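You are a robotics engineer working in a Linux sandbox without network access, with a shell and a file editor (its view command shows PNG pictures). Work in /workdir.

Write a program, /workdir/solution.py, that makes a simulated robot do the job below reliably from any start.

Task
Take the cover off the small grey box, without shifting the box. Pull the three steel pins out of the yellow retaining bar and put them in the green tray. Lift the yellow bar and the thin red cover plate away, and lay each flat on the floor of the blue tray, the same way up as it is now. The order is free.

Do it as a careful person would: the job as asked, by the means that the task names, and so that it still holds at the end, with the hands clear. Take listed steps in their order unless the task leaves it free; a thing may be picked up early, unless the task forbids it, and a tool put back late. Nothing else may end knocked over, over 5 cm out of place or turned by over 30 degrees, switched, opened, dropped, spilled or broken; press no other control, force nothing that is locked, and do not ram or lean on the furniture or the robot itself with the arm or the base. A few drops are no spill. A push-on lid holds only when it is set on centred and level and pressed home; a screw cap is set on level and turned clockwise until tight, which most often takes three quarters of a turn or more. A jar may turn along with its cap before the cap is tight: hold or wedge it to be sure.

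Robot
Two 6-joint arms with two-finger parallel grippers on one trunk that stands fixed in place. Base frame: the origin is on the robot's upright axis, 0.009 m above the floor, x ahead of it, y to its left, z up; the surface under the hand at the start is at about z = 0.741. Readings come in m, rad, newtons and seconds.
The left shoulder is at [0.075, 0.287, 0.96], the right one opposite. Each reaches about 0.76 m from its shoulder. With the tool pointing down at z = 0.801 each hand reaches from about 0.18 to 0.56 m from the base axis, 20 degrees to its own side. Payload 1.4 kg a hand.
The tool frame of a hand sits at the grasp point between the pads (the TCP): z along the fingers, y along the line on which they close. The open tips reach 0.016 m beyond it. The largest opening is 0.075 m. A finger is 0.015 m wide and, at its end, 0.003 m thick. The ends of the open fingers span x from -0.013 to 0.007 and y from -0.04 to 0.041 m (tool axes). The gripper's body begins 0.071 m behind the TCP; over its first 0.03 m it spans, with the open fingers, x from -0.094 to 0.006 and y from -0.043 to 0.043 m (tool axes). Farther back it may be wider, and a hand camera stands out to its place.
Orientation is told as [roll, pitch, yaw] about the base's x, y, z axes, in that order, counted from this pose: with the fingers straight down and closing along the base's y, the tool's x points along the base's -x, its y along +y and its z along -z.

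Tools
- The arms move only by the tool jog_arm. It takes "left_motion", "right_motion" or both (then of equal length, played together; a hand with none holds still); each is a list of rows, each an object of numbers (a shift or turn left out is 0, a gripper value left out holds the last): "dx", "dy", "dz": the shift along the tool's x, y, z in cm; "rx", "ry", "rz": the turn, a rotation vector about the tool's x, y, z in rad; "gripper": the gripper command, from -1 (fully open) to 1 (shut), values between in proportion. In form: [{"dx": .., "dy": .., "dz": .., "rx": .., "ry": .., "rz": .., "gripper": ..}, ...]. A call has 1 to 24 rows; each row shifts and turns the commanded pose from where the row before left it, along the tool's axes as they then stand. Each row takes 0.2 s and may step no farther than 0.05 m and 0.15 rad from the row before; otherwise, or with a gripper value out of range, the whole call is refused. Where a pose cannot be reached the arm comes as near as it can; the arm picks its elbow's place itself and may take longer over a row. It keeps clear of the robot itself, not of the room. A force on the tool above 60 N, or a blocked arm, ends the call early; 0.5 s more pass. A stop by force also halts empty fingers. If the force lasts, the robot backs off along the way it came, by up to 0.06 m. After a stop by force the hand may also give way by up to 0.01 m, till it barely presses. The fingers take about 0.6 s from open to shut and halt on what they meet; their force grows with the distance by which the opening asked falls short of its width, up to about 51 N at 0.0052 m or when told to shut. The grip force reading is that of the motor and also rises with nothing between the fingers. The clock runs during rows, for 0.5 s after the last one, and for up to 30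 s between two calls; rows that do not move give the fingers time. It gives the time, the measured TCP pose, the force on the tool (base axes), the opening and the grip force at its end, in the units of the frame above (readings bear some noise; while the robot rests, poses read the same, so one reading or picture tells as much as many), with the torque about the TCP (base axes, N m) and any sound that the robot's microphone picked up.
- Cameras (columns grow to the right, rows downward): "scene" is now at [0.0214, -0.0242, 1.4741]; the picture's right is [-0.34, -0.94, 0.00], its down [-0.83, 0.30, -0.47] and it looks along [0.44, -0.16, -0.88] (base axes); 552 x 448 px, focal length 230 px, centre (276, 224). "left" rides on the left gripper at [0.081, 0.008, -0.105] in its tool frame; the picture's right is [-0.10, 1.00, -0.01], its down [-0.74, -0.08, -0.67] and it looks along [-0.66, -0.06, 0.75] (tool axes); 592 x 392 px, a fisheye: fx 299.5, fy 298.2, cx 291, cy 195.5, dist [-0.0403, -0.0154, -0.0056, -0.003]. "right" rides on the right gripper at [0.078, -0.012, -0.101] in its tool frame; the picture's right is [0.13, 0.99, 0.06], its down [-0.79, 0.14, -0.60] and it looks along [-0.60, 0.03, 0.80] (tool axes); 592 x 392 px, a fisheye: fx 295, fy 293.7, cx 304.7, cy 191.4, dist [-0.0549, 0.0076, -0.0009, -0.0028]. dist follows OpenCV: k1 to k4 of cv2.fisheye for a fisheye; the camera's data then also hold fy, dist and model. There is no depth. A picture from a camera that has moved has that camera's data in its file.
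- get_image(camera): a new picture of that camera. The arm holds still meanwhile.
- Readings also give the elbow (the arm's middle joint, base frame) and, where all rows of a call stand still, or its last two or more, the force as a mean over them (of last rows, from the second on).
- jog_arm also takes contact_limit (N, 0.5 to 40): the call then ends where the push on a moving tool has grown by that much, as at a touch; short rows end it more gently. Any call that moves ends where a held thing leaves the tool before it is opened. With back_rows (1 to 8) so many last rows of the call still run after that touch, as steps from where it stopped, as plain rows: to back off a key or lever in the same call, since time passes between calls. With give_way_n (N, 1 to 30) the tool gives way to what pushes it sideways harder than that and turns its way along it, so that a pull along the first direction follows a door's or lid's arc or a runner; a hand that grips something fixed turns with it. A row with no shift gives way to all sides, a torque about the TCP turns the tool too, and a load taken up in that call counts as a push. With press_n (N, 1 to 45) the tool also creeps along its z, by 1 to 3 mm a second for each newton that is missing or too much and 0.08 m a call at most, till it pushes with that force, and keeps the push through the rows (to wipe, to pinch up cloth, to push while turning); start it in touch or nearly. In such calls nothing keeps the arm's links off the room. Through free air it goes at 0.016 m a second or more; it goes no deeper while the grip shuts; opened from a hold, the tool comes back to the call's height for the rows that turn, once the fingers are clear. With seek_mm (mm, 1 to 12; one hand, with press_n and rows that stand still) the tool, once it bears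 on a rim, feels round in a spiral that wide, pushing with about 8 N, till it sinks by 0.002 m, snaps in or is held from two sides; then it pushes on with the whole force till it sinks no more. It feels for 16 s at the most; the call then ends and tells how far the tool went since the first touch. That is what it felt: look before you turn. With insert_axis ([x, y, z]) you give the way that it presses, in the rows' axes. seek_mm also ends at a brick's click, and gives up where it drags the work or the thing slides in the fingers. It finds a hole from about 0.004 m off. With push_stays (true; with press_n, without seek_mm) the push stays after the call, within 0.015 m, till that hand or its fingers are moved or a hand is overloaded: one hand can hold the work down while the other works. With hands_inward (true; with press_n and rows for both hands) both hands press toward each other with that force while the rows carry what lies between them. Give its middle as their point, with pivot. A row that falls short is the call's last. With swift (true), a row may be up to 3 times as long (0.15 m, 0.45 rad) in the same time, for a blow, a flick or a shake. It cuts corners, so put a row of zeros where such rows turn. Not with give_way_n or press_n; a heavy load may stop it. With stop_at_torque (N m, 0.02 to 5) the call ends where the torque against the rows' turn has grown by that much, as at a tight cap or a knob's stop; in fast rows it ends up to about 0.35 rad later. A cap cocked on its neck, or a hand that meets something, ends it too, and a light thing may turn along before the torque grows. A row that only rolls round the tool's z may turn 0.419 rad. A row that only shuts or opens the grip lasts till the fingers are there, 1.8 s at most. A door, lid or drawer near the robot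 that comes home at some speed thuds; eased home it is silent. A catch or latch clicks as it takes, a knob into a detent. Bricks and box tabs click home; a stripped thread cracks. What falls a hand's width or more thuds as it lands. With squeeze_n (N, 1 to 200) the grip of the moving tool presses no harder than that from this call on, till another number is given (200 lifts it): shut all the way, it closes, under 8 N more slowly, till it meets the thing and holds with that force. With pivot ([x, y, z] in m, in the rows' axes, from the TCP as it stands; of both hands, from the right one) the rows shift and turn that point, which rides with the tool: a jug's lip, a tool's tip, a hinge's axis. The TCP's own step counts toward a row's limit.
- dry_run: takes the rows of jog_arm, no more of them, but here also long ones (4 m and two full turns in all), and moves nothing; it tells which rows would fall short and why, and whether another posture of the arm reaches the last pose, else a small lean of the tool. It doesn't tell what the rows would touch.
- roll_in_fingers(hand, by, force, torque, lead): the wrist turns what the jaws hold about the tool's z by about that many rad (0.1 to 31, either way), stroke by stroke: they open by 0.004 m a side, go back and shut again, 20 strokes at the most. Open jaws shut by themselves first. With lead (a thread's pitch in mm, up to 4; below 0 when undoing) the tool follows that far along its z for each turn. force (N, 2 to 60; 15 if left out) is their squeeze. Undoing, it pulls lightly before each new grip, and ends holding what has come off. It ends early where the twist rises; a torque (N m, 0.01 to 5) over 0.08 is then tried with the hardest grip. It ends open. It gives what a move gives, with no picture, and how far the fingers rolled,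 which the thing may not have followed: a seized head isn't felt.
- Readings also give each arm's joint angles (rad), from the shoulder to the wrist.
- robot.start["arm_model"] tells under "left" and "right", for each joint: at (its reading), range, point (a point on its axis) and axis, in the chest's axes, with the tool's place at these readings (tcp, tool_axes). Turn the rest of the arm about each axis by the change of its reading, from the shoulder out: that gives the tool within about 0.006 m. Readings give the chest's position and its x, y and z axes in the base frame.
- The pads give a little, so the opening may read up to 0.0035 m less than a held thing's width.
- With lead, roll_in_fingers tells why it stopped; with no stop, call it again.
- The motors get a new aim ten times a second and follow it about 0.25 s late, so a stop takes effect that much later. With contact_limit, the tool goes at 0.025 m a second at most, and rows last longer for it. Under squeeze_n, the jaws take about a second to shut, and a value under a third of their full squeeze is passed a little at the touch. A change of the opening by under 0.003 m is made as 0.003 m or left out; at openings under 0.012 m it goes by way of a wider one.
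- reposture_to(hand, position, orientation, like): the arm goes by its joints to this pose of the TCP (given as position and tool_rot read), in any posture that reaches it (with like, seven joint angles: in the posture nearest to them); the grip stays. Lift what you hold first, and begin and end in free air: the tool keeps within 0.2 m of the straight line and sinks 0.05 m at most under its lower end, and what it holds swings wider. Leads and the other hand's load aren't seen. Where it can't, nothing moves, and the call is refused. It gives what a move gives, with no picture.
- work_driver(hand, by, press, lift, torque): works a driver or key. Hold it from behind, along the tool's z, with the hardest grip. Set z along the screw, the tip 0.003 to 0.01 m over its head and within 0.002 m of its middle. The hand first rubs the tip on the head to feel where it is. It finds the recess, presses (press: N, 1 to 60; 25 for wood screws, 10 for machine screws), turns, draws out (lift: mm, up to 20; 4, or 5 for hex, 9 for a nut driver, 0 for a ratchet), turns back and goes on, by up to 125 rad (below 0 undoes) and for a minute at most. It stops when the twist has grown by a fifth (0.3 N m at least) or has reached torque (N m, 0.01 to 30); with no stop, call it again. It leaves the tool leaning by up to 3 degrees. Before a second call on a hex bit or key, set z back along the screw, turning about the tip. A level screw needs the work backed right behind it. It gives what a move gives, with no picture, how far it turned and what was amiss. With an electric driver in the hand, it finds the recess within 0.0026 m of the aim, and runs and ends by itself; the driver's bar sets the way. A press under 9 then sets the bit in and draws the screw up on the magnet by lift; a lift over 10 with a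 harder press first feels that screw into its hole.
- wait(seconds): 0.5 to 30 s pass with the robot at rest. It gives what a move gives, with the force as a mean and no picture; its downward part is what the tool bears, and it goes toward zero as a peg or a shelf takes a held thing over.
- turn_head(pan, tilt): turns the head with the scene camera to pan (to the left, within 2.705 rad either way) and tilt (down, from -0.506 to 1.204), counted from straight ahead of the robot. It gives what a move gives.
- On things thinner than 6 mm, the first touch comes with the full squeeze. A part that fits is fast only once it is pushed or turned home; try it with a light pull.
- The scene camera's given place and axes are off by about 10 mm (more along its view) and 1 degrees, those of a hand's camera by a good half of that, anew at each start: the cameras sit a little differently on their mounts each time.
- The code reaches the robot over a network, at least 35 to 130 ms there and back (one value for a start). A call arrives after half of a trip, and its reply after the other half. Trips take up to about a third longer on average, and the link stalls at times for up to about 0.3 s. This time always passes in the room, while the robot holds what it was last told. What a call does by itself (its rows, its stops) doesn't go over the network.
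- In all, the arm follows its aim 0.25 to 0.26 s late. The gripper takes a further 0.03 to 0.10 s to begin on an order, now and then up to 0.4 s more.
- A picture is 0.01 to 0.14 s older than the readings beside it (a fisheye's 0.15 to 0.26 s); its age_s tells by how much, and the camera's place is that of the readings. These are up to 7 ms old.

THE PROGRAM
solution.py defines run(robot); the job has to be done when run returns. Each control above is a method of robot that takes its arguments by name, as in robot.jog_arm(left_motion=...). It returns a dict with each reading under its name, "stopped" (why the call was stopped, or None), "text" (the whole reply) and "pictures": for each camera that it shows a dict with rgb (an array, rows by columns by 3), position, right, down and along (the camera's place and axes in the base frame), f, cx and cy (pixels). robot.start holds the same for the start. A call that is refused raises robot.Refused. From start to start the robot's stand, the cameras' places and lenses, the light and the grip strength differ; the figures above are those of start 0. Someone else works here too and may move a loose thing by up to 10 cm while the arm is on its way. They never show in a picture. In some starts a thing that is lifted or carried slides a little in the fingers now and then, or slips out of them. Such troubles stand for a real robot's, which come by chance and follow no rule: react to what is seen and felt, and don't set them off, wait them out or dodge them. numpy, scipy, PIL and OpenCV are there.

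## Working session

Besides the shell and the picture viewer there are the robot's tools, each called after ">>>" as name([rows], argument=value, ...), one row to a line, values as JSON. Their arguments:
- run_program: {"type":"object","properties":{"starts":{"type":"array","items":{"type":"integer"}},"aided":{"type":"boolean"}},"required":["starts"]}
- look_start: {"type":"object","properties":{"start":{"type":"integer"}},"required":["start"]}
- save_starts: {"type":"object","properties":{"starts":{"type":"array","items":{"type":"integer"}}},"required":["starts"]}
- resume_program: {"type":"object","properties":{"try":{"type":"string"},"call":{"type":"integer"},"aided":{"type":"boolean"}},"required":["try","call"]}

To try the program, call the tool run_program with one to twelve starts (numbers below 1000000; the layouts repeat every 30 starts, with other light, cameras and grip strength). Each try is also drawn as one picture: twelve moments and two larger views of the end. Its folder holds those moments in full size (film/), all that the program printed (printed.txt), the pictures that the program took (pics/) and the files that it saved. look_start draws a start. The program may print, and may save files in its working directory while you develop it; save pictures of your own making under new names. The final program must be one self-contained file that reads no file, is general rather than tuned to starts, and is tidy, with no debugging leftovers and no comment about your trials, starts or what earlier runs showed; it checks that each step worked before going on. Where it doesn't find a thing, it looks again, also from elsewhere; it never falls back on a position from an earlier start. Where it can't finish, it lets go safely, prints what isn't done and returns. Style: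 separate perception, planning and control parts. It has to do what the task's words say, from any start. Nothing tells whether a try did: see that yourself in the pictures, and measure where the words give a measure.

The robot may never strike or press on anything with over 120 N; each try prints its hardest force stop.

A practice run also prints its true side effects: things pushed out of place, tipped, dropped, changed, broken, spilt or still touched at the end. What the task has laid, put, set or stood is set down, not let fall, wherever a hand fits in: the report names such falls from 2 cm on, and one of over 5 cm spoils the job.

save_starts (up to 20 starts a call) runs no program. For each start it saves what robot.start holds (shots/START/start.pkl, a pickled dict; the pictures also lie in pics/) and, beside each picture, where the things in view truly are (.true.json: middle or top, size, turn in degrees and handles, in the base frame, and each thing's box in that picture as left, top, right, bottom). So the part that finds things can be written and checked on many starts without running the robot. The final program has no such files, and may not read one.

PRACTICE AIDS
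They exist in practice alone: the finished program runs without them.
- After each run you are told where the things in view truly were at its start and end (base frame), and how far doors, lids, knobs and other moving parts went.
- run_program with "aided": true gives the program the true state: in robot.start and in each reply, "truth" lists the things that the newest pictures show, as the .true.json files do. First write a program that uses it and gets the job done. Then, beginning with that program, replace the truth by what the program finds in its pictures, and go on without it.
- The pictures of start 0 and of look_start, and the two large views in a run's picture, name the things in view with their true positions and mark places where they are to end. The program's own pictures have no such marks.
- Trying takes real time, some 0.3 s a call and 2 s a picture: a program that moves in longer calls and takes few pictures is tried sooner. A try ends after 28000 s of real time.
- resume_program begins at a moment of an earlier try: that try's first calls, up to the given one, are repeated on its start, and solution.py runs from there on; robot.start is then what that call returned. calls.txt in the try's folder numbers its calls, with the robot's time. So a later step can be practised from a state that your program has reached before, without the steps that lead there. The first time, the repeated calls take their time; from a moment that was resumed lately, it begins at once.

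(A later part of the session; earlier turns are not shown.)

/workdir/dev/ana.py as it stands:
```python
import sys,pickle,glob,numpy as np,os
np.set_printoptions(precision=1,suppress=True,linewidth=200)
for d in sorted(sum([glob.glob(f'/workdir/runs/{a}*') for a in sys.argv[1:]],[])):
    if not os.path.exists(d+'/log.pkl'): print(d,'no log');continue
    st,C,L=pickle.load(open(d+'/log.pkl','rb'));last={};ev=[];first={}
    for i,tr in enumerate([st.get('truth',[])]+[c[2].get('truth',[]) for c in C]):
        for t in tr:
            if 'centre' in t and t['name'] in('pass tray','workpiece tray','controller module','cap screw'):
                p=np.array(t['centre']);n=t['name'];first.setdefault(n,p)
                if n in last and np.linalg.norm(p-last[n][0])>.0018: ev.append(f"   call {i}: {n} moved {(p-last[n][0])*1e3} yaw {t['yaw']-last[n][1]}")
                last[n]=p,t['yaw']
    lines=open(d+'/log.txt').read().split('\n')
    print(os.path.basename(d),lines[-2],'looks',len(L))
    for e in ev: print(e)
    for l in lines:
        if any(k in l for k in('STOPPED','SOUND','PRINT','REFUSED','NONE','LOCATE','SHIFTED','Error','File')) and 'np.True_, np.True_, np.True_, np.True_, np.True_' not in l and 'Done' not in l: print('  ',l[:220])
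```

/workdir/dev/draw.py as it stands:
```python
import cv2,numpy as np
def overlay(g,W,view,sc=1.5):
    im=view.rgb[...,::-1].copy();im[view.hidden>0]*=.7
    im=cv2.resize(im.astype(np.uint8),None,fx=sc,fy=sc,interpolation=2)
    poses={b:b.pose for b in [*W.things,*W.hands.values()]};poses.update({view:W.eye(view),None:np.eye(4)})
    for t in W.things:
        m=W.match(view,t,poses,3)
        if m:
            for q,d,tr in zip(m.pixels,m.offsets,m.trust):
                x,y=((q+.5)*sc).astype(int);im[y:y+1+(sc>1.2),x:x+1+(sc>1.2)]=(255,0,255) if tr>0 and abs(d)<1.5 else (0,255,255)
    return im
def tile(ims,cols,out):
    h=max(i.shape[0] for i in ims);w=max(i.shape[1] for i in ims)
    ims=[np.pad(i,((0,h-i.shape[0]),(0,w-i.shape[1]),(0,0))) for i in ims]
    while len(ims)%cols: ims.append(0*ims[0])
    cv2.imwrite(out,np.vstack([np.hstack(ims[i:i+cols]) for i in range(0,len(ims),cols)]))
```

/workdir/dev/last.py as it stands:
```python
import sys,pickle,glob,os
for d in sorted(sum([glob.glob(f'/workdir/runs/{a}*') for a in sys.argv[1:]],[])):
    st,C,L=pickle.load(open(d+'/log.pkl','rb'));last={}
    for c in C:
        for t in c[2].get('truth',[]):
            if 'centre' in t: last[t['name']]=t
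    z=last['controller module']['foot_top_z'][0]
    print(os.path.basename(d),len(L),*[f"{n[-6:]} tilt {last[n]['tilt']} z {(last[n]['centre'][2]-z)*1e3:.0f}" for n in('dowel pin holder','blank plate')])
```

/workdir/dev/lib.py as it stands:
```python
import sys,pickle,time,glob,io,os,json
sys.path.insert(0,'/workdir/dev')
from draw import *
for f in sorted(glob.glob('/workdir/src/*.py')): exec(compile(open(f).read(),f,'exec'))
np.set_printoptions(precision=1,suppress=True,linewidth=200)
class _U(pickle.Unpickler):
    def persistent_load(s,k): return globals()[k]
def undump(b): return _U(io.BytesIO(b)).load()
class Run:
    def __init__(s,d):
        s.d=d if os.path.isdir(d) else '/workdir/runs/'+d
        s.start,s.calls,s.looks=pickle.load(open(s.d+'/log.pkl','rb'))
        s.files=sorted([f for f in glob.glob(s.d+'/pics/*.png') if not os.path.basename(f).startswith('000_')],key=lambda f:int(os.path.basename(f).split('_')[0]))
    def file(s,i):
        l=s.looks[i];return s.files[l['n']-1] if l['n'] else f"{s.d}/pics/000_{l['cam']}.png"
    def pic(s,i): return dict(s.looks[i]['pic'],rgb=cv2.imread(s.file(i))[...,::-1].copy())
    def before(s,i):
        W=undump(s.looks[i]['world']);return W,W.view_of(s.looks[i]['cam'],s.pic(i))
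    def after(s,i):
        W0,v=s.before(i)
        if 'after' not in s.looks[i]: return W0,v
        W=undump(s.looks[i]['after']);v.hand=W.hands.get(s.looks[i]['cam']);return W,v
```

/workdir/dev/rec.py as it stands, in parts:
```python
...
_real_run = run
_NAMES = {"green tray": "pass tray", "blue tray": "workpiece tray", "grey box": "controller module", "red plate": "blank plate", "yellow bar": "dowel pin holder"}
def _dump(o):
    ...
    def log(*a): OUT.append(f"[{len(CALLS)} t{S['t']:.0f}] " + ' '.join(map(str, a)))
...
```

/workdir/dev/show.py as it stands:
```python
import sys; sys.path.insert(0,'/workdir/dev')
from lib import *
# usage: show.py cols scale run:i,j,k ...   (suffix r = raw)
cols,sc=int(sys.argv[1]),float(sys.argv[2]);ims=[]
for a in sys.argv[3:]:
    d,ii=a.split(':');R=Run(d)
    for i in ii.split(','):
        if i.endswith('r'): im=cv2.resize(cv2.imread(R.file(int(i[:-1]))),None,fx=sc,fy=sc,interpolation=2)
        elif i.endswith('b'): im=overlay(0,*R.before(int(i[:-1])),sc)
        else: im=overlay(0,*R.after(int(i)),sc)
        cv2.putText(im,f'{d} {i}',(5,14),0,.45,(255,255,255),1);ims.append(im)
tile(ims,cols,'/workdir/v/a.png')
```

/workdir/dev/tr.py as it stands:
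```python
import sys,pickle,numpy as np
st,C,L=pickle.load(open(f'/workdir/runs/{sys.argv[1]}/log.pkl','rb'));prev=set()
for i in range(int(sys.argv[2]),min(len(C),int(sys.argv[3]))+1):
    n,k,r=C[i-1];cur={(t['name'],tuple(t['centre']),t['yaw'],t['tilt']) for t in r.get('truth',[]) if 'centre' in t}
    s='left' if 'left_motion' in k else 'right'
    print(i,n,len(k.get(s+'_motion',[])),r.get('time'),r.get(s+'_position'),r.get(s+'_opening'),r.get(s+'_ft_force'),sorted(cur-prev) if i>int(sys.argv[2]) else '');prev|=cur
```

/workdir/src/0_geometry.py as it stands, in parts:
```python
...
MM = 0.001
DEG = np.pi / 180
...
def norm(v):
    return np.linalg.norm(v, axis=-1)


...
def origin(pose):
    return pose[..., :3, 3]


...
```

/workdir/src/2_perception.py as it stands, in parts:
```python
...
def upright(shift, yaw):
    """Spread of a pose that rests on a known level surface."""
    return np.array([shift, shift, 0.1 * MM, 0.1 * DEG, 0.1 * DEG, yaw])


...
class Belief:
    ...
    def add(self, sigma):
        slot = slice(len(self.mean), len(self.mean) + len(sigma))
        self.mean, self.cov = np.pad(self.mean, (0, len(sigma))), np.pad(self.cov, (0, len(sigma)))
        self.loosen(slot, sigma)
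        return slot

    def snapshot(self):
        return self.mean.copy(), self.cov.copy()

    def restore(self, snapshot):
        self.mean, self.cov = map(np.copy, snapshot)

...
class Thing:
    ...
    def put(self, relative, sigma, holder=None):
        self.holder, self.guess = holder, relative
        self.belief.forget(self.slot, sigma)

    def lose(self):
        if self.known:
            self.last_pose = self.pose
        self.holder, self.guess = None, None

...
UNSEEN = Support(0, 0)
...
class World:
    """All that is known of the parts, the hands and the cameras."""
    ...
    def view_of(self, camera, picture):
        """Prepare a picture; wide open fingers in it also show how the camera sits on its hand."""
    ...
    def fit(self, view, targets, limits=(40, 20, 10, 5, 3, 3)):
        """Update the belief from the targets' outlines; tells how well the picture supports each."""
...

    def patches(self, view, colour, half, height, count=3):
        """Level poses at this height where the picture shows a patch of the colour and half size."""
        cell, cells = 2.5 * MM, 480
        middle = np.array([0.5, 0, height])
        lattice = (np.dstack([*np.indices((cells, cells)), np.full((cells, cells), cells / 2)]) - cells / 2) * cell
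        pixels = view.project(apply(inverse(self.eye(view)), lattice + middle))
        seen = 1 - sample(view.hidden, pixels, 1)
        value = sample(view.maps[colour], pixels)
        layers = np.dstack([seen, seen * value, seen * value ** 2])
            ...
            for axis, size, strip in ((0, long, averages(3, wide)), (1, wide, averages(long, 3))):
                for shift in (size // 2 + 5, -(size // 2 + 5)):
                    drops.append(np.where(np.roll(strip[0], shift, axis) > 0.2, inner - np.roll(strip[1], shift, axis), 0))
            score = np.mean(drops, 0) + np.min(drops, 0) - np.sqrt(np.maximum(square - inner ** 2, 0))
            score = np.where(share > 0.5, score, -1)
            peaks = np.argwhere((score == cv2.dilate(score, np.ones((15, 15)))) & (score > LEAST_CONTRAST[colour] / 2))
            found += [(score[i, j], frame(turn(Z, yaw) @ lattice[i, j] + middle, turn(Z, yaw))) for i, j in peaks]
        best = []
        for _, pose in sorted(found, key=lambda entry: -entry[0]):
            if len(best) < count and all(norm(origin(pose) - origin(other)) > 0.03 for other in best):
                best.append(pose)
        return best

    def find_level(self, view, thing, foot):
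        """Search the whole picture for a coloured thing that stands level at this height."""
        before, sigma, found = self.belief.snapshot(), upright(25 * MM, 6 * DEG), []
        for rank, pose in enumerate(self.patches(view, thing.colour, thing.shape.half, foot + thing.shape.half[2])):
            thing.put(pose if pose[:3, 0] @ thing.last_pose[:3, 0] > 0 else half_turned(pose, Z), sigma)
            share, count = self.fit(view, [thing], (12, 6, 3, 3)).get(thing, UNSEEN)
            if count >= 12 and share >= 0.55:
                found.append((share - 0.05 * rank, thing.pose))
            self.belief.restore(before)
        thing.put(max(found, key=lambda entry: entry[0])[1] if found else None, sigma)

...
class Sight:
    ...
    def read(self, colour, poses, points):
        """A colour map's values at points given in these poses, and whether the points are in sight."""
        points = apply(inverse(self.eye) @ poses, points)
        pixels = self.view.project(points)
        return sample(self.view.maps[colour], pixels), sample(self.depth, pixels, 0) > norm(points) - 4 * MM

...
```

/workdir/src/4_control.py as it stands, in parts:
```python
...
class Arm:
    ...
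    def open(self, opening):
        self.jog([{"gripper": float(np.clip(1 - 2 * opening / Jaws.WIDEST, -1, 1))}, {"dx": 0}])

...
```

```bash
cd /workdir && python3 dev/ana.py 016; python3 dev/last.py 016
```

```text
016_start1 [218 t331] cpu 15.633617547 looks 55
016_start10 [206 t318] cpu 17.010502995 looks 51
   [116 t177] SHIFTED hand 382 413
   [189 t289] SHIFTED ['blue tray'] 409 435
016_start12 [187 t298] cpu 15.980395053 looks 51
016_start15 [231 t381] cpu 25.73268002 looks 56
   [111 t185] PRINT Trouble: the yellow bar does not show where it was
   [206 t339] SHIFTED hand 74 433
   [206 t339] SHIFTED ['blue tray'] 74 370
   [206 t339] SHIFTED ['yellow bar'] 74 331
016_start2 [191 t295] cpu 17.373679456 looks 50
   [66 t104] SHIFTED hand 526 566
016_start20 [247 t381] cpu 19.125532211 looks 64
   [167 t259] PRINT Trouble: the fingers have no good hold on the red plate
   [188 t288] PRINT Trouble: the fingers have no good hold on the red plate
016_start23 [202 t312] cpu 15.96239663 looks 53
016_start24 [197 t308] cpu 16.446600532 looks 52
   [105 t167] SHIFTED hand 567 628
   [162 t252] SHIFTED ['red plate'] 723 766
016_start26 [188 t289] cpu 15.596422512 looks 50
   [67 t109] SHIFTED ['yellow bar'] 281 378
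   [75 t119] SHIFTED ['yellow bar'] 433 466
016_start27 [205 t322] cpu 24.68246498 looks 55
   [63 t103] SHIFTED hand 368 442
   [63 t103] SHIFTED ['yellow bar'] 368 423
   [66 t107] SHIFTED ['yellow bar'] 355 391
   [76 t126] SHIFTED ['yellow bar'] 559 639
   [151 t240] PRINT Trouble: the fingers have no good hold on the red plate
016_start28 [209 t329] cpu 19.254445728 looks 52
   [21 t38] SHIFTED ['blue tray'] 425 466
   [192 t300] SHIFTED hand 314 347
016_start29 [1369 t1547] cpu 153.059602327 looks 140
   call 865: controller module moved [38. 40.  0.] yaw 1.0
   call 891: pass tray moved [ 4. -3.  0.] yaw -3.0
   call 1212: pass tray moved [ -9. -10.   0.] yaw 1.0
   call 1215: pass tray moved [34. 27.  0.] yaw -1.0
   call 1230: pass tray moved [ 23. -18.   0.] yaw 17.0
   call 1307: pass tray moved [ 2. -1.  0.] yaw 0.0
   [46 t75] PRINT Trouble: the pin 1 does not show where it was
   [74 t118] LOCATE pin 1 [-131.1  225.5   85.3] yaw -155 tilt 90 sure 0.8 cpu 2.7 []
   [89 t144] LOCATE pin 1 [-171.6  315.     5. ] yaw -139 tilt 90 sure 0.4 cpu 2.5 []
   [104 t164] LOCATE pin 1 [-184.8  429.1    5. ] yaw -169 tilt 90 sure 0.3 cpu 2.6 []
   [119 t184] LOCATE pin 1 [-246.9  161.     5. ] yaw -159 tilt 90 sure 1.1 cpu 2.7 []
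   [134 t203] LOCATE pin 1 [-257.1  186.4    5. ] yaw -152 tilt 90 sure 1.1 cpu 2.6 []
   [232 t304] PRINT Trouble: the fingers did not get round the pin 1
   [361 t431] PRINT Trouble: the fingers did not get round the pin 1
   [491 t542] PRINT Trouble: the fingers did not get round the pin 1
   [621 t653] PRINT Trouble: the fingers did not get round the pin 1
   [639 t669] STOPPED stopped in row 1 (right hand): the arm was blocked (forearm on the robot's body); the commanded pose is now the measured one
   [640 t670] PRINT Trouble: stopped in row 1 (right hand): the arm was blocked (forearm on the robot's body); the commanded pose is now the measured one
   [769 t812] STOPPED stopped in row 7 (right hand): the force on the tool passed its limit at 60 N (the readings are from after the stop); the commanded pose is now the measured one
   [770 t812] PRINT Trouble: stopped in row 7 (right hand): the force on the tool passed its limit at 60 N (the readings are from after the stop); the commanded pose is now the measured one
   [772 t816] STOPPED stopped in row 8 (right hand): the arm was blocked; the commanded pose is now the measured one
   [775 t818] STOPPED stopped in row 3 (right hand): the arm was blocked; the commanded pose is now the measured one
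   [776 t819] PRINT Trouble: stopped in row 3 (right hand): the arm was blocked; the commanded pose is now the measured one
   [778 t821] STOPPED stopped in row 2 (right hand): the arm was blocked; the commanded pose is now the measured one
   [781 t824] STOPPED stopped in row 2 (right hand): the arm was blocked; the commanded pose is now the measured one
   [782 t825] PRINT Trouble: stopped in row 2 (right hand): the arm was blocked; the commanded pose is now the measured one
   [789 t834] STOPPED stopped in row 3 (right hand): the arm was blocked; the commanded pose is now the measured one
   [790 t835] PRINT Trouble: stopped in row 3 (right hand): the arm was blocked; the commanded pose is now the measured one
   [799 t846] STOPPED stopped in row 4 (right hand): the arm was blocked (forearm on something outside); the commanded pose is now the measured one
   [800 t846] PRINT Trouble: stopped in row 4 (right hand): the arm was blocked (forearm on something outside); the commanded pose is now the measured one
   [807 t855] STOPPED stopped in row 2 (right hand): the arm was blocked (forearm on something outside); the commanded pose is now the measured one
   [808 t856] PRINT Trouble: stopped in row 2 (right hand): the arm was blocked (forearm on something outside); the commanded pose is now the measured one
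   [865 t938] STOPPED stopped in row 14 (right hand): the force on the tool passed its limit at 67 N (the readings are from after the stop); the commanded pose is now the measured one
   [865 t938] SOUND thud
   [866 t939] PRINT Trouble: stopped in row 14 (right hand): the force on the tool passed its limit at 67 N (the readings are from after the stop); the commanded pose is now the measured one
   [900 t995] PRINT Trouble: the pin 2 does not show where it was
   [928 t1024] LOCATE pin 2 [-97.3 240.7 109. ] yaw -116 tilt 90 sure 0.6 cpu 2.4 []
   [940 t1039] LOCATE pin 2 [ -1.2 301.8   5. ] yaw 4 tilt 90 sure 0.3 cpu 2.4 []
   [952 t1052] LOCATE pin 2 [-205.5  323.8   18. ] yaw 104 tilt 0 sure 0.0 cpu 2.4 []
   [965 t1067] LOCATE pin 2 [-101.4  103.2    5. ] yaw 74 tilt 90 sure 0.0 cpu 2.5 []
   [977 t1080] LOCATE pin 2 [146.8 291.8   5. ] yaw 1 tilt 90 sure 0.9 cpu 2.3 []
   [989 t1093] LOCATE pin 2 [145.9 250.5   5. ] yaw -180 tilt 90 sure 0.8 cpu 2.3 []
   [989 t1093] PRINT Trouble: not found: pin 2
   [1006 t1110] LOCATE pin 2 [-160.7  260.3    5. ] yaw -62 tilt 90 sure 0.0 cpu 2.3 []
   [1018 t1123] LOCATE pin 2 [-205.7  441.5    5. ] yaw -26 tilt 90 sure 0.0 cpu 2.2 []
   [1030 t1136] LOCATE pin 2 [-286.  313.    5.] yaw -25 tilt 90 sure 0.0 cpu 2.3 []
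   [1042 t1148] LOCATE pin 2 [-21.7 276.4   5. ] yaw 80 tilt 90 sure 0.0 cpu 2.2 []
   [1054 t1159] LOCATE pin 2 [133.1 348.1   5. ] yaw -169 tilt 90 sure 0.9 cpu 2.3 []
   [1067 t1174] LOCATE pin 2 [116.3 313.    5. ] yaw -179 tilt 90 sure 0.7 cpu 2.2 []
   [1067 t1174] PRINT Trouble: not found: pin 2
   [1096 t1207] PRINT Trouble: the pin 3 does not show where it was
   [1126 t1239] LOCATE pin 3 [-66.5 190.3   5. ] yaw -170 tilt 90 sure 0.0 cpu 2.2 []
   [1139 t1259] LOCATE pin 3 [-72.8 307.9   5. ] yaw -105 tilt 90 sure 0.1 cpu 2.2 []
   [1151 t1274] LOCATE pin 3 [-186.5  190.3    5. ] yaw -170 tilt 90 sure 0.0 cpu 2.2 []
   [1164 t1293] LOCATE pin 3 [-93.5 253.9  98.3] yaw -3 tilt 0 sure 0.0 cpu 2.3 []
   [1179 t1311] LOCATE pin 3 [ -8.2 387.   18. ] yaw -72 tilt 0 sure 0.1 cpu 2.4 []
   [1179 t1311] PRINT Trouble: not found: pin 3
   [1196 t1337] LOCATE pin 3 [-118.8  267.5   85.3] yaw -178 tilt 90 sure 0.2 cpu 2.4 []
   [1210 t1361] LOCATE pin 3 [ 22.6 496.2   5. ] yaw 52 tilt 90 sure 0.3 cpu 2.4 []
   [1215 t1372] STOPPED stopped in row 5 (right hand): the arm was blocked; the commanded pose is now the measured one
   [1216 t1373] PRINT Trouble: stopped in row 5 (right hand): the arm was blocked; the commanded pose is now the measured one
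   [1230 t1389] STOPPED stopped in row 8 (right hand): the force on the tool passed its limit at 60 N (the readings are from after the stop); the commanded pose is now the measured one
   [1231 t1390] PRINT Trouble: stopped in row 8 (right hand): the force on the tool passed its limit at 60 N (the readings are from after the stop); the commanded pose is now the measured one
   [1240 t1399] STOPPED stopped in row 3 (right hand): the arm was blocked (forearm on something outside); the commanded pose is now the measured one
   [1240 t1399] REFUSED reposture_to it found no way there; nothing moved
   [1240 t1399] PRINT Trouble: stopped in row 3 (right hand): the arm was blocked (forearm on something outside); the commanded pose is now the measured one
   [1254 t1414] STOPPED stopped in row 7 (right hand): the arm was blocked (forearm on something outside); the commanded pose is now the measured one
   [1255 t1415] PRINT Trouble: stopped in row 7 (right hand): the arm was blocked (forearm on something outside); the commanded pose is now the measured one
   [1269 t1429] PRINT Trouble: the yellow bar does not show where it was
   [1279 t1440] STOPPED stopped in row 5 (right hand): the arm was blocked; the commanded pose is now the measured one
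   [1279 t1440] REFUSED reposture_to it found no way there; nothing moved
   [1279 t1440] PRINT Trouble: stopped in row 5 (right hand): the arm was blocked; the commanded pose is now the measured one
   [1285 t1446] STOPPED stopped in row 4 (right hand): the arm was blocked (forearm on something outside); the commanded pose is now the measured one
   [1292 t1455] PRINT Trouble: the yellow bar does not show where it was
   [1306 t1472] SHIFTED hand 10 38
   [1308 t1477] STOPPED stopped in row 8 (right hand): the arm was blocked (forearm on something outside); the commanded pose is now the measured one
   [1309 t1478] PRINT Trouble: stopped in row 8 (right hand): the arm was blocked (forearm on something outside); the commanded pose is now the measured one
   [1323 t1494] PRINT Trouble: the yellow bar does not show where it was
   [1331 t1504] STOPPED stopped in row 3 (right hand): the arm was blocked; the commanded pose is now the measured one
   [1332 t1505] PRINT Trouble: stopped in row 3 (right hand): the arm was blocked; the commanded pose is now the measured one
   [1338 t1510] STOPPED stopped in row 2 (right hand): the arm was blocked; the commanded pose is now the measured one
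   [1343 t1516] STOPPED stopped in row 4 (right hand): the arm was blocked; the commanded pose is now the measured one
   [1344 t1517] PRINT Trouble: stopped in row 4 (right hand): the arm was blocked; the commanded pose is now the measured one
   [1356 t1533] STOPPED stopped in row 6 (right hand): the arm was blocked (forearm on something outside); the commanded pose is now the measured one
   [1357 t1534] PRINT Trouble: stopped in row 6 (right hand): the arm was blocked (forearm on something outside); the commanded pose is now the measured one
   [1369 t1547] PRINT Not done: the pin 1 was not seen lying properly in the green tray.
   [1369 t1547] PRINT Not done: the pin 2 was not seen lying properly in the green tray.
   [1369 t1547] PRINT Not done: the pin 3 was not seen lying properly in the green tray.
   [1369 t1547] PRINT Not done: the yellow bar was not seen lying properly in the blue tray.
   [1369 t1547] PRINT Not done: the red plate was not seen lying properly in the blue tray.
016_start1 55 holder tilt 0 z 12  plate tilt 0 z 6
016_start10 51 holder tilt 0 z 12  plate tilt 0 z 6
016_start12 51 holder tilt 0 z 12  plate tilt 0 z 6
016_start15 56 holder tilt 0 z 12  plate tilt 0 z 6
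016_start2 50 holder tilt 0 z 12  plate tilt 0 z 6
016_start20 64 holder tilt 0 z 12  plate tilt 0 z 6
016_start23 53 holder tilt 0 z 12  plate tilt 0 z 6
016_start24 52 holder tilt 0 z 12  plate tilt 0 z 6
016_start26 50 holder tilt 0 z 12  plate tilt 0 z 6
016_start27 55 holder tilt 0 z 12  plate tilt 0 z 6
016_start28 52 holder tilt 0 z 12  plate tilt 0 z 6
016_start29 140 holder tilt 93 z 22  plate tilt 0 z 62
```

```bash
cd /workdir && cut -c1-250 runs/016_start29/log.txt | head -14; python3 dev/show.py 2 1.6 016_start29:2r,2
```

```text
[8 t14] look 2 ['work', 'step', 'survey']  | gre:1.00/30 blu:1.00/34 gre:0.00/15 red:0.00/8 yel:1.00/14 pin1:- pin2:- pin3:-
[12 t22] look 3 ['calibrate', 'look_at', 'look'] MISSING grey box yellow bar | gre:1.00/66 blu:- gre:0.02/51 red:0.00/18 yel:0.02/48 pin1:0.42/24 pin2:0.20/15 pin3:0.57/21
[16 t28] look 4 ['calibrate', 'look_at', 'look'] MISSING grey box yellow bar | gre:1.00/59 blu:0.75/4 gre:0.32/41 red:0.00/14 yel:0.00/37 pin1:0.06/18 pin2:0.44/16 pin3:0.19/16
[20 t34] look 5 ['calibrate', 'look_at', 'look'] MISSING grey box yellow bar pin 1 pin 3 | gre:1.00/13 blu:0.80/56 gre:0.15/52 red:0.00/16 yel:0.00/47 pin1:0.09/23 pin2:0.00/16 pin3:0.05/21
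[20 t34] plan_pick pin 1 right cost 1.11 w 10/30 lean 20/20 head 89/74 grip [-2.5  0.  18.4] spot [-24.    0.    9.5] yaw 30 tilt 0 q3 1.07/1.22 cpu 0.2
[25 t43] look 6 ['pick', 'approach', 'look'] MISSING grey box yellow bar | gre:0.90/10 blu:0.97/66 gre:0.14/42 red:0.00/14 yel:0.00/37 pin1:0.00/18 pin2:0.47/15 pin3:0.19/16
[46 t75] look 7 ['pick', 'approach', 'look'] MISSING grey box yellow bar pin 1 pin 2 pin 3 | gre:1.00/65 blu:0.13/15 gre:0.00/58 red:0.00/19 yel:0.00/62 pin1:0.00/29 pin2:0.00/21 pin3:0.00/24
[46 t75] PRINT Trouble: the pin 1 does not show where it was
[54 t85] look 8 ['confirm', 'look_at', 'look'] MISSING red plate yellow bar | gre:1.00/54 blu:1.00/39 gre:0.65/43 red:0.00/24 yel:0.00/44 pin1:0.28/18 pin2:0.60/15 pin3:0.81/16
[58 t91] look 9 ['confirm', 'look_at', 'look'] MISSING grey box yellow bar | gre:1.00/87 blu:0.86/14 gre:0.00/43 red:0.00/14 yel:0.00/43 pin1:0.39/18 pin2:0.12/16 pin3:0.12/16
[62 t97] look 10 ['confirm', 'look_at', 'look'] MISSING yellow bar | gre:1.00/64 blu:0.95/43 gre:0.42/38 red:0.00/12 yel:0.00/34 pin1:0.38/16 pin2:0.58/12 pin3:0.64/14
[66 t103] look 11 ['search', 'look_at', 'look'] MISSING grey box yellow bar | gre:1.00/99 blu:0.93/15 gre:0.00/41 red:0.00/14 yel:0.00/47 pin2:0.13/15 pin3:0.12/16
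[70 t113] look 12 ['search', 'look_at', 'look'] MISSING grey box yellow bar | gre:1.00/70 blu:0.94/71 gre:0.00/45 red:0.00/15 yel:0.00/50 pin2:0.25/16 pin3:0.22/18
[74 t118] look 13 ['search', 'look_at', 'look']  | gre:1.00/49 blu:0.98/47 gre:- red:- yel:- pin2:- pin3:-
```

View /workdir/v/a.png

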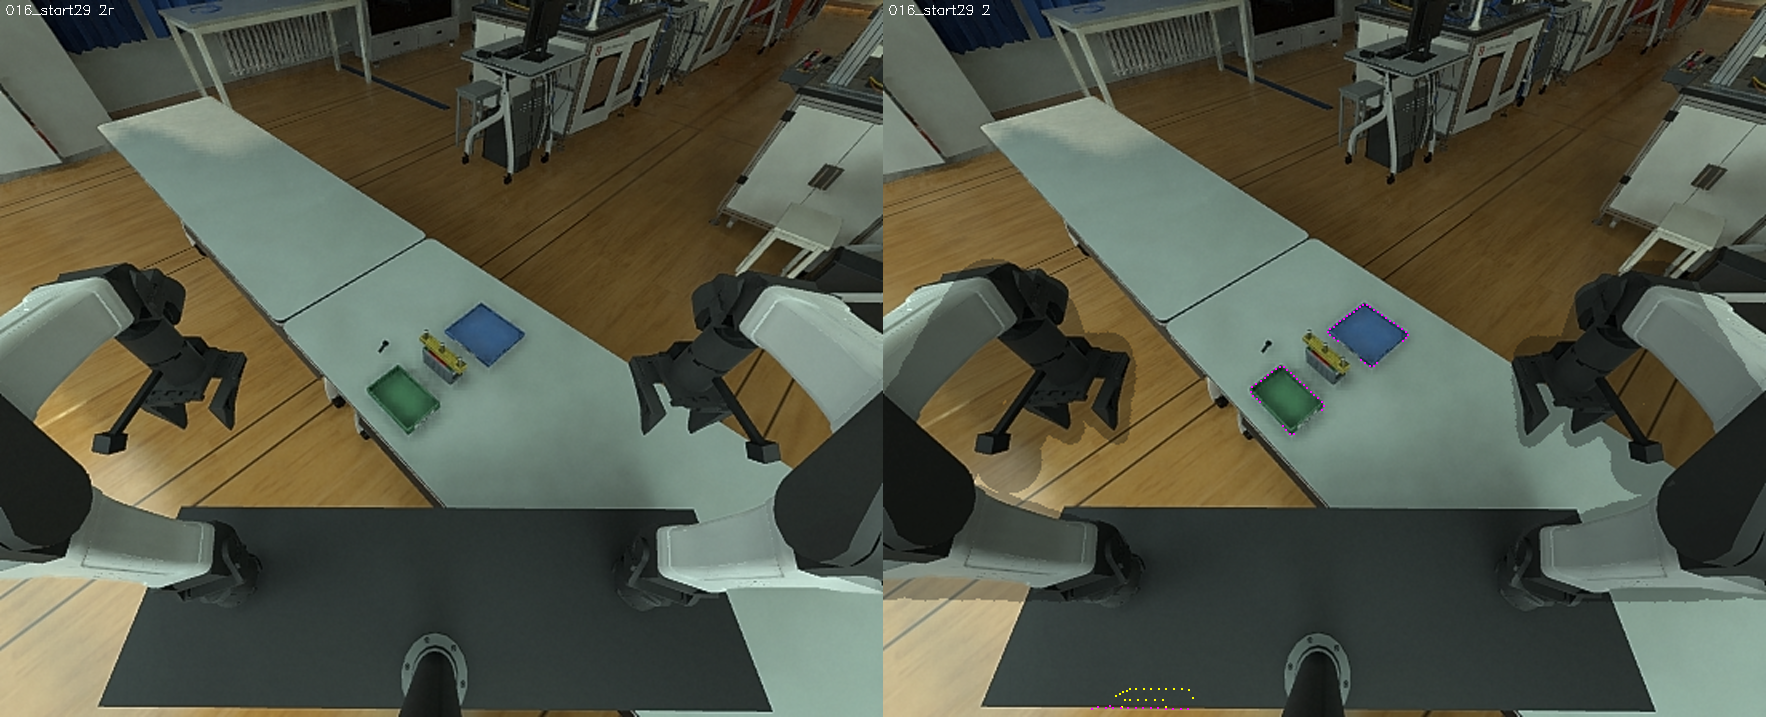

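```bash
cd /workdir && cat dev/lib.py; ls runs | cut -d_ -f1 | uniq -c | tr '\n' ' '; cat > /tmp/cand.py <<'E'
import sys; sys.path.insert(0,'/workdir/dev')
from lib import *
import solution as S_
E
ls runs/016_start29/pics | head -5; ls runs/005*/pics | head
```

```text
import sys,pickle,time,glob,io,os,json
sys.path.insert(0,'/workdir/dev')
from draw import *
for f in sorted(glob.glob('/workdir/src/*.py')): exec(compile(open(f).read(),f,'exec'))
np.set_printoptions(precision=1,suppress=True,linewidth=200)
class _U(pickle.Unpickler):
    def persistent_load(s,k): return globals()[k]
def undump(b): return _U(io.BytesIO(b)).load()
class Run:
    def __init__(s,d):
        s.d=d if os.path.isdir(d) else '/workdir/runs/'+d
        s.start,s.calls,s.looks=pickle.load(open(s.d+'/log.pkl','rb'))
        s.files=sorted([f for f in glob.glob(s.d+'/pics/*.png') if not os.path.basename(f).startswith('000_')],key=lambda f:int(os.path.basename(f).split('_')[0]))
    def file(s,i):
        l=s.looks[i];return s.files[l['n']-1] if l['n'] else f"{s.d}/pics/000_{l['cam']}.png"
    def pic(s,i): return dict(s.looks[i]['pic'],rgb=cv2.imread(s.file(i))[...,::-1].copy())
    def before(s,i):
        W=undump(s.looks[i]['world']);return W,W.view_of(s.looks[i]['cam'],s.pic(i))
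    def after(s,i):
        W0,v=s.before(i)
        if 'after' not in s.looks[i]: return W0,v
        W=undump(s.looks[i]['after']);v.hand=W.hands.get(s.looks[i]['cam']);return W,v
      1 003       4 005       3 006       1 007       2 008      12 009       1 010       2 011       4 012      12 013      12 014       4 015      12 016 000_left.json
000_left.png
000_right.json
000_right.png
000_scene.json
runs/005_start0/pics:
000_left.json
000_left.png
000_right.json
000_right.png
000_scene.json
000_scene.png
005_scene.json
005_scene.png
007_right.json
```

```bash
cd /workdir && cat > dev/cand.py <<'E'
import sys; sys.path.insert(0,'/workdir/dev')
from lib import *
import inspect,textwrap
seen=set()
NAMES={"green tray": "pass tray", "blue tray": "workpiece tray","yellow bar": "dowel pin holder"}
src=open('/workdir/src/2_perception.py').read();i=src.index('    def patches');j=src.index('    def find_level')
exec(textwrap.dedent(src[i:j]).replace('for _, pose in sorted','SC.clear()\n    for _, pose in sorted').replace('best.append(pose)','best.append(pose);SC.append(_)'));SC=[]
for d in sorted(glob.glob('/workdir/runs/0*'),reverse=True):
    n=int(d.split('start')[1])
    if n in seen or not os.path.exists(d+'/log.pkl'): continue
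    R=Run(d);k=[i for i,l in enumerate(R.looks) if l['cam']=='scene'][0];seen.add(n)
    W0=undump(R.looks[k]['world']);W=World(R.start)
    for s in W.hands: W.hands[s].reading=W0.hands[s].reading
    v=W.view_of('scene',R.pic(k));T={t['name']:t for t in R.looks[k]['truth'] if 'centre' in t}
    for th,foot in((W.green,0),(W.blue,0),(W.bar,.064)):
        o=[];b=W.belief.snapshot()
        for pose,sc in zip(patches(W,v,th.colour,th.shape.half,foot+th.shape.half[2]),SC):
            th.put(pose,upright(25*MM,6*DEG));s=W.fit(v,[th],(12,6,3,3)).get(th,UNSEEN);W.belief.restore(b)
            ok=norm(origin(pose)[:2]-T[NAMES[th.name]]['centre'][:2])<.05
            o.append(f"{'*' if ok else ' '}{sc:.2f} {s.share:.2f}/{s.count:2d} ({pose[0,3]:.2f},{pose[1,3]:.2f})")
        th.lose()
        if th is W.bar or not o[0].startswith('*') or SC[0]<1.5*(SC+[0])[1]: print(n,th.colour,*o)
E
OMP_NUM_THREADS=1 python3 dev/cand.py
```

```text
Traceback (most recent call last):
  File "/workdir/dev/cand.py", line 19, in <module>
    ok=norm(origin(pose)[:2]-T[NAMES[th.name]]['centre'][:2])<.05
                             ~^^^^^^^^^^^^^^^^
KeyError: 'workpiece tray'
```

```bash
cd /workdir && sed -i "s/T={t\['name'\]:t for t in R.looks\[k\]\['truth'\] if 'centre' in t}/T={t['name']:t for tr in [c[2].get('truth',[]) for c in R.calls[25::-1]]+[R.start['truth']] for t in tr if 'centre' in t}/" dev/cand.py && sed -i "s/ok=norm(origin(pose)\[:2\]-T\[NAMES\[th.name\]\]\['centre'\]\[:2\])<.05/ok=NAMES[th.name] in T and norm(origin(pose)[:2]-T[NAMES[th.name]]['centre'][:2])<.05/" dev/cand.py && OMP_NUM_THREADS=1 python3 dev/cand.py
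```

```text
29 yellow *1.42 0.81/21 (0.52,0.00) *0.45 0.43/23 (0.50,-0.03)  0.41 1.00/14 (-0.09,0.22)
28 yellow *0.72 0.96/24 (0.50,-0.03) *0.23 0.25/28 (0.47,-0.04)  0.21 0.18/28 (0.22,0.13)
27 yellow *0.96 0.86/29 (0.51,-0.01)  0.22 0.12/26 (0.67,-0.01)  0.21 0.12/25 (0.68,-0.19)
26 yellow *1.29 0.75/24 (0.51,0.01)  0.45 0.52/33 (0.22,0.09) *0.42 0.38/26 (0.49,-0.01)
24 yellow *1.21 0.79/24 (0.49,0.03)  0.40 0.00/13 (1.04,-0.59)  0.40 0.00/15 (1.09,-0.57)
23 yellow *0.87 0.93/28 (0.51,-0.02)  0.38 0.29/14 (0.20,0.52)  0.29 0.41/39 (0.17,0.07)
20 yellow *1.20 0.76/25 (0.51,0.03) *0.32 0.30/27 (0.49,0.00)  0.26 0.53/34 (0.21,0.10)
2 yellow *1.20 1.00/24 (0.51,0.04)  0.47 0.50/32 (0.21,0.11)  0.45 0.29/28 (0.21,0.17)
15 yellow *1.04 1.00/27 (0.50,-0.02)  0.61 0.88/32 (0.19,0.07)  0.56 0.29/34 (0.22,0.21)
12 yellow *1.02 1.00/28 (0.50,0.01) *0.30 0.43/28 (0.48,-0.01)  0.18 0.51/37 (0.22,0.08)
10 yellow *0.97 0.96/24 (0.53,0.03)  0.29 0.59/34 (0.22,0.10)  0.28 0.16/31 (0.22,0.16)
1 yellow *1.10 0.79/24 (0.53,-0.01)  0.41 0.23/13 (0.20,0.51)  0.35 0.31/16 (1.05,0.14)
6 yellow *1.21 0.88/26 (0.49,-0.03)  0.32 0.51/35 (0.24,0.08)  0.30 0.56/16 (0.93,-0.40)
4 yellow *1.19 0.76/25 (0.47,-0.01)  0.32 1.00/11 (0.61,0.56)  0.29 0.44/ 9 (0.62,0.58)
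16 yellow *0.99 1.00/26 (0.49,0.02)  0.30 0.51/35 (0.22,0.08)  0.25 0.58/33 (0.18,0.09)
0 yellow *1.45 0.81/26 (0.45,-0.01)  0.47 0.52/33 (0.22,0.10)  0.41 0.50/ 4 (0.59,0.58)
9 yellow *1.00 0.90/29 (0.49,-0.06)  0.32 0.38/40 (0.23,0.06)  0.25 0.19/37 (0.22,0.12)
8 yellow *0.96 0.83/30 (0.44,-0.08)  0.27 0.50/42 (0.20,0.06)  0.24 0.16/38 (0.19,0.11)
7 yellow *1.08 0.88/26 (0.50,0.01)  0.30 0.47/34 (0.22,0.09)  0.28 0.18/28 (0.21,0.16)
5 yellow *1.04 0.79/24 (0.47,0.02)  0.62 0.46/13 (1.09,0.22)  0.52 0.52/21 (0.42,0.36)
3 yellow *0.97 0.96/28 (0.48,-0.08)  0.29 0.35/26 (0.55,0.33)  0.29 0.46/24 (0.57,0.38)
13 yellow *0.87 0.77/26 (0.49,-0.02)  0.47 0.74/23 (0.71,0.61)  0.43 0.57/23 (0.66,0.55)
11 yellow *1.22 0.83/29 (0.47,0.00)  0.28 0.54/39 (0.22,0.10) *0.28 0.33/30 (0.45,-0.03)
25 yellow *1.19 0.96/28 (0.52,-0.01) *0.40 0.38/29 (0.49,-0.03)  0.29 0.51/39 (0.23,0.07)
22 yellow *0.64 1.00/21 (0.49,-0.01)  0.17 0.11/18 (0.65,-0.01)  0.15 0.10/21 (0.62,0.01)
21 yellow *1.11 0.93/29 (0.48,-0.01)  0.27 0.48/42 (0.21,0.09)  0.23 0.53/36 (0.18,0.08)
19 yellow *1.23 0.96/28 (0.46,0.02)  0.33 0.56/36 (0.21,0.12) *0.27 0.29/28 (0.43,-0.01)
18 yellow *1.15 0.92/26 (0.49,-0.01) *0.22 0.27/26 (0.45,-0.03)  0.18 0.12/24 (0.64,-0.00)
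17 yellow *1.03 1.00/26 (0.48,-0.01) *0.25 0.35/26 (0.45,-0.03)  0.18 0.13/15 (0.66,0.58)
14 yellow *1.25 0.75/28 (0.46,-0.06)  0.37 0.38/29 (0.44,-0.09)  0.23 0.51/37 (0.22,0.06)
```

```bash
cd /workdir && grep -n -A22 'plan_pick red' runs/016_start20/log.txt | cut -c1-200 | head -40; python3 dev/tr.py 016_start20 158 215; cat dev/tips.py
```

```text
52:[155 t242] plan_pick red plate right cost 4.02 w 40/60 lean 35/35 head 42/43 grip [-4.3  0.  16.1] spot [36. 36. -1.] yaw 0 tilt 0 q3 1.38/0.88 cpu 0.1
53-[159 t249] look 41 ['pick', 'approach', 'look']  | gre:1.00/118 blu:0.99/115 gre:0.83/149 red:1.00/140 yel:1.00/152 pin1:0.91/55 pin2:0.45/64 pin3:0.62/78
54-[162 t253] look 42 ['pick', 'approach', 'look']  | gre:1.00/116 blu:0.97/120 gre:0.76/153 red:1.00/150 yel:1.00/152 pin1:0.96/53 pin2:0.64/66 pin3:0.64/75
55-[165 t256] look 43 ['pick', 'approach', 'look']  | gre:1.00/116 blu:0.96/120 gre:0.78/160 red:1.00/150 yel:1.00/152 pin1:0.96/53 pin2:0.58/66 pin3:0.69/74
56-[166 t259] shut [(0.0448, 12.8)]
57-[167 t259] look 44 ['take', 'pick', 'look']  | gre:1.00/116 blu:0.97/120 gre:0.76/156 red:1.00/109 yel:1.00/152 pin1:1.00/53 pin2:0.55/66 pin3:0.69/74
58-[167 t259] PRINT Trouble: the fingers have no good hold on the red plate
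59-[176 t272] look 45 ['confirm', 'look_at', 'look'] MISSING pin 2 | gre:1.00/126 blu:0.99/147 gre:0.79/154 red:1.00/92 yel:1.00/110 pin1:0.63/49 pin2:0.33/52 pin3:0.52/63
60:[176 t272] plan_pick red plate right cost 4.00 w 40/60 lean 35/35 head 43/43 grip [-4.3  0.  16.1] spot [36. 36. -1.] yaw 0 tilt 0 q3 1.38/0.88 cpu 0.1
61-[180 t279] look 46 ['pick', 'approach', 'look']  | gre:1.00/114 blu:0.99/113 gre:0.82/152 red:1.00/142 yel:1.00/152 pin1:0.93/54 pin2:0.45/64 pin3:0.60/78
62-[183 t283] look 47 ['pick', 'approach', 'look']  | gre:1.00/117 blu:0.97/123 gre:0.71/160 red:1.00/146 yel:1.00/152 pin1:0.96/53 pin2:0.55/66 pin3:0.57/74
63-[186 t286] look 48 ['pick', 'approach', 'look']  | gre:1.00/117 blu:0.97/120 gre:0.82/141 red:1.00/150 yel:1.00/152 pin1:0.96/53 pin2:0.64/66 pin3:0.67/75
64-[187 t288] shut [(0.0448, 14.8)]
65-[188 t288] look 49 ['take', 'pick', 'look']  | gre:1.00/116 blu:0.96/121 gre:0.79/160 red:1.00/109 yel:1.00/152 pin1:0.98/53 pin2:0.59/66 pin3:0.72/75
66-[188 t288] PRINT Trouble: the fingers have no good hold on the red plate
67-[197 t303] look 50 ['confirm', 'look_at', 'look'] MISSING pin 2 | gre:1.00/127 blu:0.99/148 gre:0.80/154 red:1.00/92 yel:1.00/110 pin1:0.64/47 pin2:0.31/52 pin3:0.49/63
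68:[197 t303] plan_pick red plate right cost 4.01 w 40/60 lean 35/35 head 43/43 grip [-4.3  0.  16.1] spot [36. 36. -1.] yaw 0 tilt 0 q3 1.38/0.87 cpu 0.1
69-[201 t309] look 51 ['pick', 'approach', 'look']  | gre:1.00/112 blu:0.99/115 gre:0.82/153 red:1.00/140 yel:1.00/152 pin1:0.96/54 pin2:0.61/64 pin3:0.59/78
70-[204 t313] look 52 ['pick', 'approach', 'look']  | gre:1.00/117 blu:0.96/121 gre:0.69/160 red:1.00/150 yel:1.00/152 pin1:0.98/53 pin2:0.59/66 pin3:0.71/75
71-[209 t319] look 53 ['pick', 'approach', 'look']  | gre:1.00/116 blu:0.97/120 gre:0.80/134 red:1.00/150 yel:1.00/152 pin1:1.00/53 pin2:0.52/66 pin3:0.71/76
72-[210 t322] shut [(0.0392, 13.5)]
73-[211 t322] look 54 ['take', 'pick', 'look']  | gre:1.00/116 blu:0.97/119 gre:0.73/134 red:1.00/95 yel:1.00/152 pin1:0.98/54 pin2:0.68/66 pin3:0.68/77
74-[215 t326] look 55 ['take', 'pick', 'look']  | gre:1.00/115 blu:0.98/119 gre:0.89/111 red:1.00/97 yel:1.00/152 pin1:0.98/53 pin2:0.67/66 pin3:0.74/78
75-[215 t326] plan_place red plate right cost 2.38 w 40/40 lean 34/35 head 43/43 grip [-4.5 -0.  17.8] spot [36. 36. -1.] yaw 0 tilt 0 q3 1.35/0.86 cpu 0.1
76-[219 t336] look 56 ['step', 'place', 'look']  | gre:- blu:1.00/123 gre:0.82/138 red:0.98/93 yel:1.00/153 pin1:- pin2:- pin3:-
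77-[222 t340] look 57 ['step', 'place', 'look']  | gre:- blu:0.98/138 gre:0.76/140 red:1.00/69 yel:0.99/179 pin1:- pin2:- pin3:-
78-[226 t344] look 58 ['step', 'place', 'look']  | gre:- blu:0.99/136 gre:0.84/127 red:1.00/65 yel:1.00/180 pin1:- pin2:- pin3:-
79-[231 t351] look 59 ['step', 'place', 'look']  | gre:- blu:1.00/149 gre:0.67/133 red:1.00/127 yel:0.99/143 pin1:- pin2:- pin3:-
80-[234 t356] look 60 ['confirm', 'look_at', 'look']  | gre:1.00/31 blu:1.00/189 gre:0.57/150 red:1.00/82 yel:0.99/152 pin1:- pin2:0.31/16 pin3:-
81-[238 t362] look 61 ['confirm', 'look_at', 'look'] MISSING pin 1 | gre:1.00/181 blu:0.99/75 gre:0.73/146 red:1.00/56 yel:1.00/53 pin1:0.22/69 pin2:0.48/60 pin3:0.92/75
82-[241 t367] look 62 ['confirm', 'look_at', 'look'] MISSING pin 2 | gre:1.00/148 blu:1.00/19 gre:0.77/142 red:- yel:- pin1:0.61/61 pin2:0.37/63 pin3:0.79/81
83-[244 t373] look 63 ['confirm', 'look_at', 'look']  | gre:1.00/145 blu:0.96/95 gre:0.80/138 red:1.00/24 yel:1.00/80 pin1:0.79/80 pin2:0.68/66 pin3:0.91/81
84-[247 t381] PRINT Done: the pins are in the green tray, and the bar and the plate lie flat in the blue tray.
85-[247 t381] cpu 19.125532211
158 wait 0 249.0 [0.506, 0.0249, 0.8585] 0.0599 [-3.6, -2.1, -2.0] 
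159 get_image 0 None None None None [('dowel pin', (0.401, 0.07, 0.777), -107.0, 0), ('dowel pin', (0.446, 0.141, 0.777), -138.0, 0)]
160 jog_arm 9 251.7 [0.5047, 0.0259, 0.8392] 0.0599 [1.8, 0.3, 0.2] []
161 wait 0 252.8 [0.5047, 0.026, 0.8391] 0.0599 [1.1, 0.8, 0.5] []
162 get_image 0 None None None None []
163 jog_arm 6 254.9 [0.5039, 0.0261, 0.8375] 0.0599 [2.7, 1.1, -1.0] []
164 wait 0 256.1 [0.5041, 0.0257, 0.8373] 0.0599 [2.2, 1.5, -0.6] []
165 get_image 0 None None None None []
166 jog_arm 3 258.6 [0.504, 0.0263, 0.8366] 0.0448 [3.2, 2.1, 0.1] [('controller module', (0.51, 0.024, 0.785), -47.0, 0)]
167 get_image 0 None None None None []
168 jog_arm 2 259.9 [0.5036, 0.0263, 0.8364] 0.0525 [-0.5, -0.1, -1.1] []
169 jog_arm 12 262.9 [0.5046, 0.0263, 0.8656] 0.0525 [-4.0, -3.1, 0.2] []
170 wait 0 264.0 [0.5046, 0.0264, 0.8657] 0.0525 [-1.7, -2.7, 0.0] []
171 jog_arm 2 265.2 [0.5045, 0.0266, 0.8657] 0.0747 [-0.2, -1.1, -1.0] []
172 jog_arm 8 267.5 [0.5038, 0.0261, 0.8792] 0.0747 [0.9, 0.8, -0.3] []
173 wait 0 268.6 [0.5037, 0.0261, 0.8791] 0.0747 [1.5, -0.2, -0.6] []
174 jog_arm 10 271.2 [0.4691, 0.0119, 0.9159] 0.0747 [5.9, 3.2, 0.9] []
175 wait 0 272.3 [0.469, 0.0119, 0.9158] 0.0747 [5.0, 2.3, 2.1] []
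176 get_image 0 None None None None []
177 jog_arm 2 274.7 [0.4687, 0.0106, 0.9125] 0.0596 [2.2, 2.1, -1.0] []
178 jog_arm 12 277.7 [0.505, 0.0254, 0.8566] 0.0596 [-1.5, -0.1, 0.0] []
179 wait 0 278.8 [0.505, 0.0254, 0.8565] 0.0596 [-1.2, -0.6, 0.9] []
180 get_image 0 None None None None []
181 jog_arm 9 281.5 [0.5038, 0.0232, 0.8389] 0.0596 [2.3, 1.3, 0.0] []
182 wait 0 282.6 [0.5036, 0.0233, 0.8387] 0.0596 [-1.4, -0.2, 0.0] []
183 get_image 0 None None None None []
184 jog_arm 6 284.7 [0.5054, 0.0257, 0.8374] 0.0596 [1.8, 1.1, -0.5] []
185 wait 0 285.8 [0.5054, 0.0257, 0.8373] 0.0596 [1.3, 0.1, 0.2] []
186 get_image 0 None None None None []
187 jog_arm 3 288.4 [0.505, 0.0251, 0.8366] 0.0448 [0.0, 0.3, 0.3] [('blank plate', (0.51, 0.024, 0.817), -137.0, 0)]
188 get_image 0 None None None None []
189 jog_arm 2 289.9 [0.505, 0.0251, 0.8366] 0.0525 [-1.2, -1.1, 0.4] []
190 jog_arm 12 292.9 [0.505, 0.0241, 0.8608] 0.0525 [5.4, 4.3, -0.4] []
191 wait 0 294.0 [0.5046, 0.0242, 0.8606] 0.0525 [5.0, 3.6, -0.5] []
192 jog_arm 2 295.2 [0.5043, 0.0236, 0.8604] 0.0747 [0.6, 1.3, -0.6] []
193 jog_arm 9 297.6 [0.5039, 0.0228, 0.8789] 0.0747 [-1.4, -0.5, 0.3] []
194 wait 0 298.8 [0.5038, 0.0229, 0.879] 0.0747 [-3.5, -1.2, -0.1] []
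195 jog_arm 10 301.5 [0.4699, 0.0086, 0.9142] 0.0747 [-6.3, -4.1, -2.8] []
196 wait 0 302.6 [0.4699, 0.0086, 0.9144] 0.0747 [0.2, -0.5, -0.9] []
197 get_image 0 None None None None []
198 jog_arm 2 304.8 [0.4699, 0.0086, 0.9144] 0.0596 [-1.5, -1.8, -2.1] []
199 jog_arm 12 307.8 [0.5052, 0.0239, 0.8564] 0.0596 [-3.8, -1.7, -0.5] []
200 wait 0 308.9 [0.505, 0.0242, 0.8564] 0.0596 [-0.7, -0.3, -0.3] []
201 get_image 0 None None None None []
202 jog_arm 9 311.6 [0.5047, 0.0245, 0.8369] 0.0596 [2.8, 1.8, -1.2] []
203 wait 0 312.8 [0.5044, 0.0249, 0.8367] 0.0596 [-0.9, -1.0, -1.1] []
204 get_image 0 None None None None []
205 jog_arm 6 314.9 [0.506, 0.0272, 0.8386] 0.0596 [-0.3, 1.2, 0.2] []
206 wait 0 316.0 [0.506, 0.0272, 0.8385] 0.0596 [0.0, 0.3, 0.7] []
207 jog_arm 6 317.8 [0.5054, 0.0258, 0.8381] 0.0596 [-2.4, -1.6, -0.6] []
208 wait 0 318.9 [0.5054, 0.0258, 0.8382] 0.0596 [-1.6, -2.2, -0.4] []
209 get_image 0 None None None None []
210 jog_arm 3 321.8 [0.5057, 0.0262, 0.8387] 0.0392 [-1.5, -1.0, 0.0] []
211 get_image 0 None None None None []
212 jog_arm 7 324.1 [0.504, 0.0252, 0.8457] 0.0392 [-1.0, -0.2, 0.6] [('blank plate', (0.508, 0.023, 0.823), -137.0, 1)]
213 wait 0 325.2 [0.5046, 0.0245, 0.8459] 0.0392 [3.4, 1.0, -0.7] []
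214 wait 0 326.4 [0.5046, 0.0245, 0.8459] 0.0392 [2.1, 2.2, -0.8] []
215 get_image 0 None None None None []
import sys; sys.path.insert(0,'/workdir/dev')
from lib import *
for d in sorted(sum([glob.glob(f'/workdir/runs/{a}*') for a in sys.argv[1:]],[])):
    R=Run(d)
    for j,l in enumerate(R.looks):
        if l['n'] and R.calls[l['call']-2][1].get('squeeze_n')==SQUEEZE[PLATE] and 'after' in l:
            o=[]
            for k in (j-1,j):
                W=undump(R.looks[k]['after']);h=W.hands['right']
                if W.plate.known: o+=[apply(inverse(W.plate.pose)@h.pose,Jaws.PAD+s*.02*Y)[:,2].min()*1e3+2 for s in(1,-1)]
            b=[t['centre'] for k in R.looks[:j+3] for t in k['truth'] if t['name']=='controller module']
            print(d[14:],'tips before/after',np.array(o),'lean',round(180-tilt_of(h.pose)/DEG),'open',h.opening,'box moved',(np.array(b[-1])-b[0])*1e3 if b else '')
```

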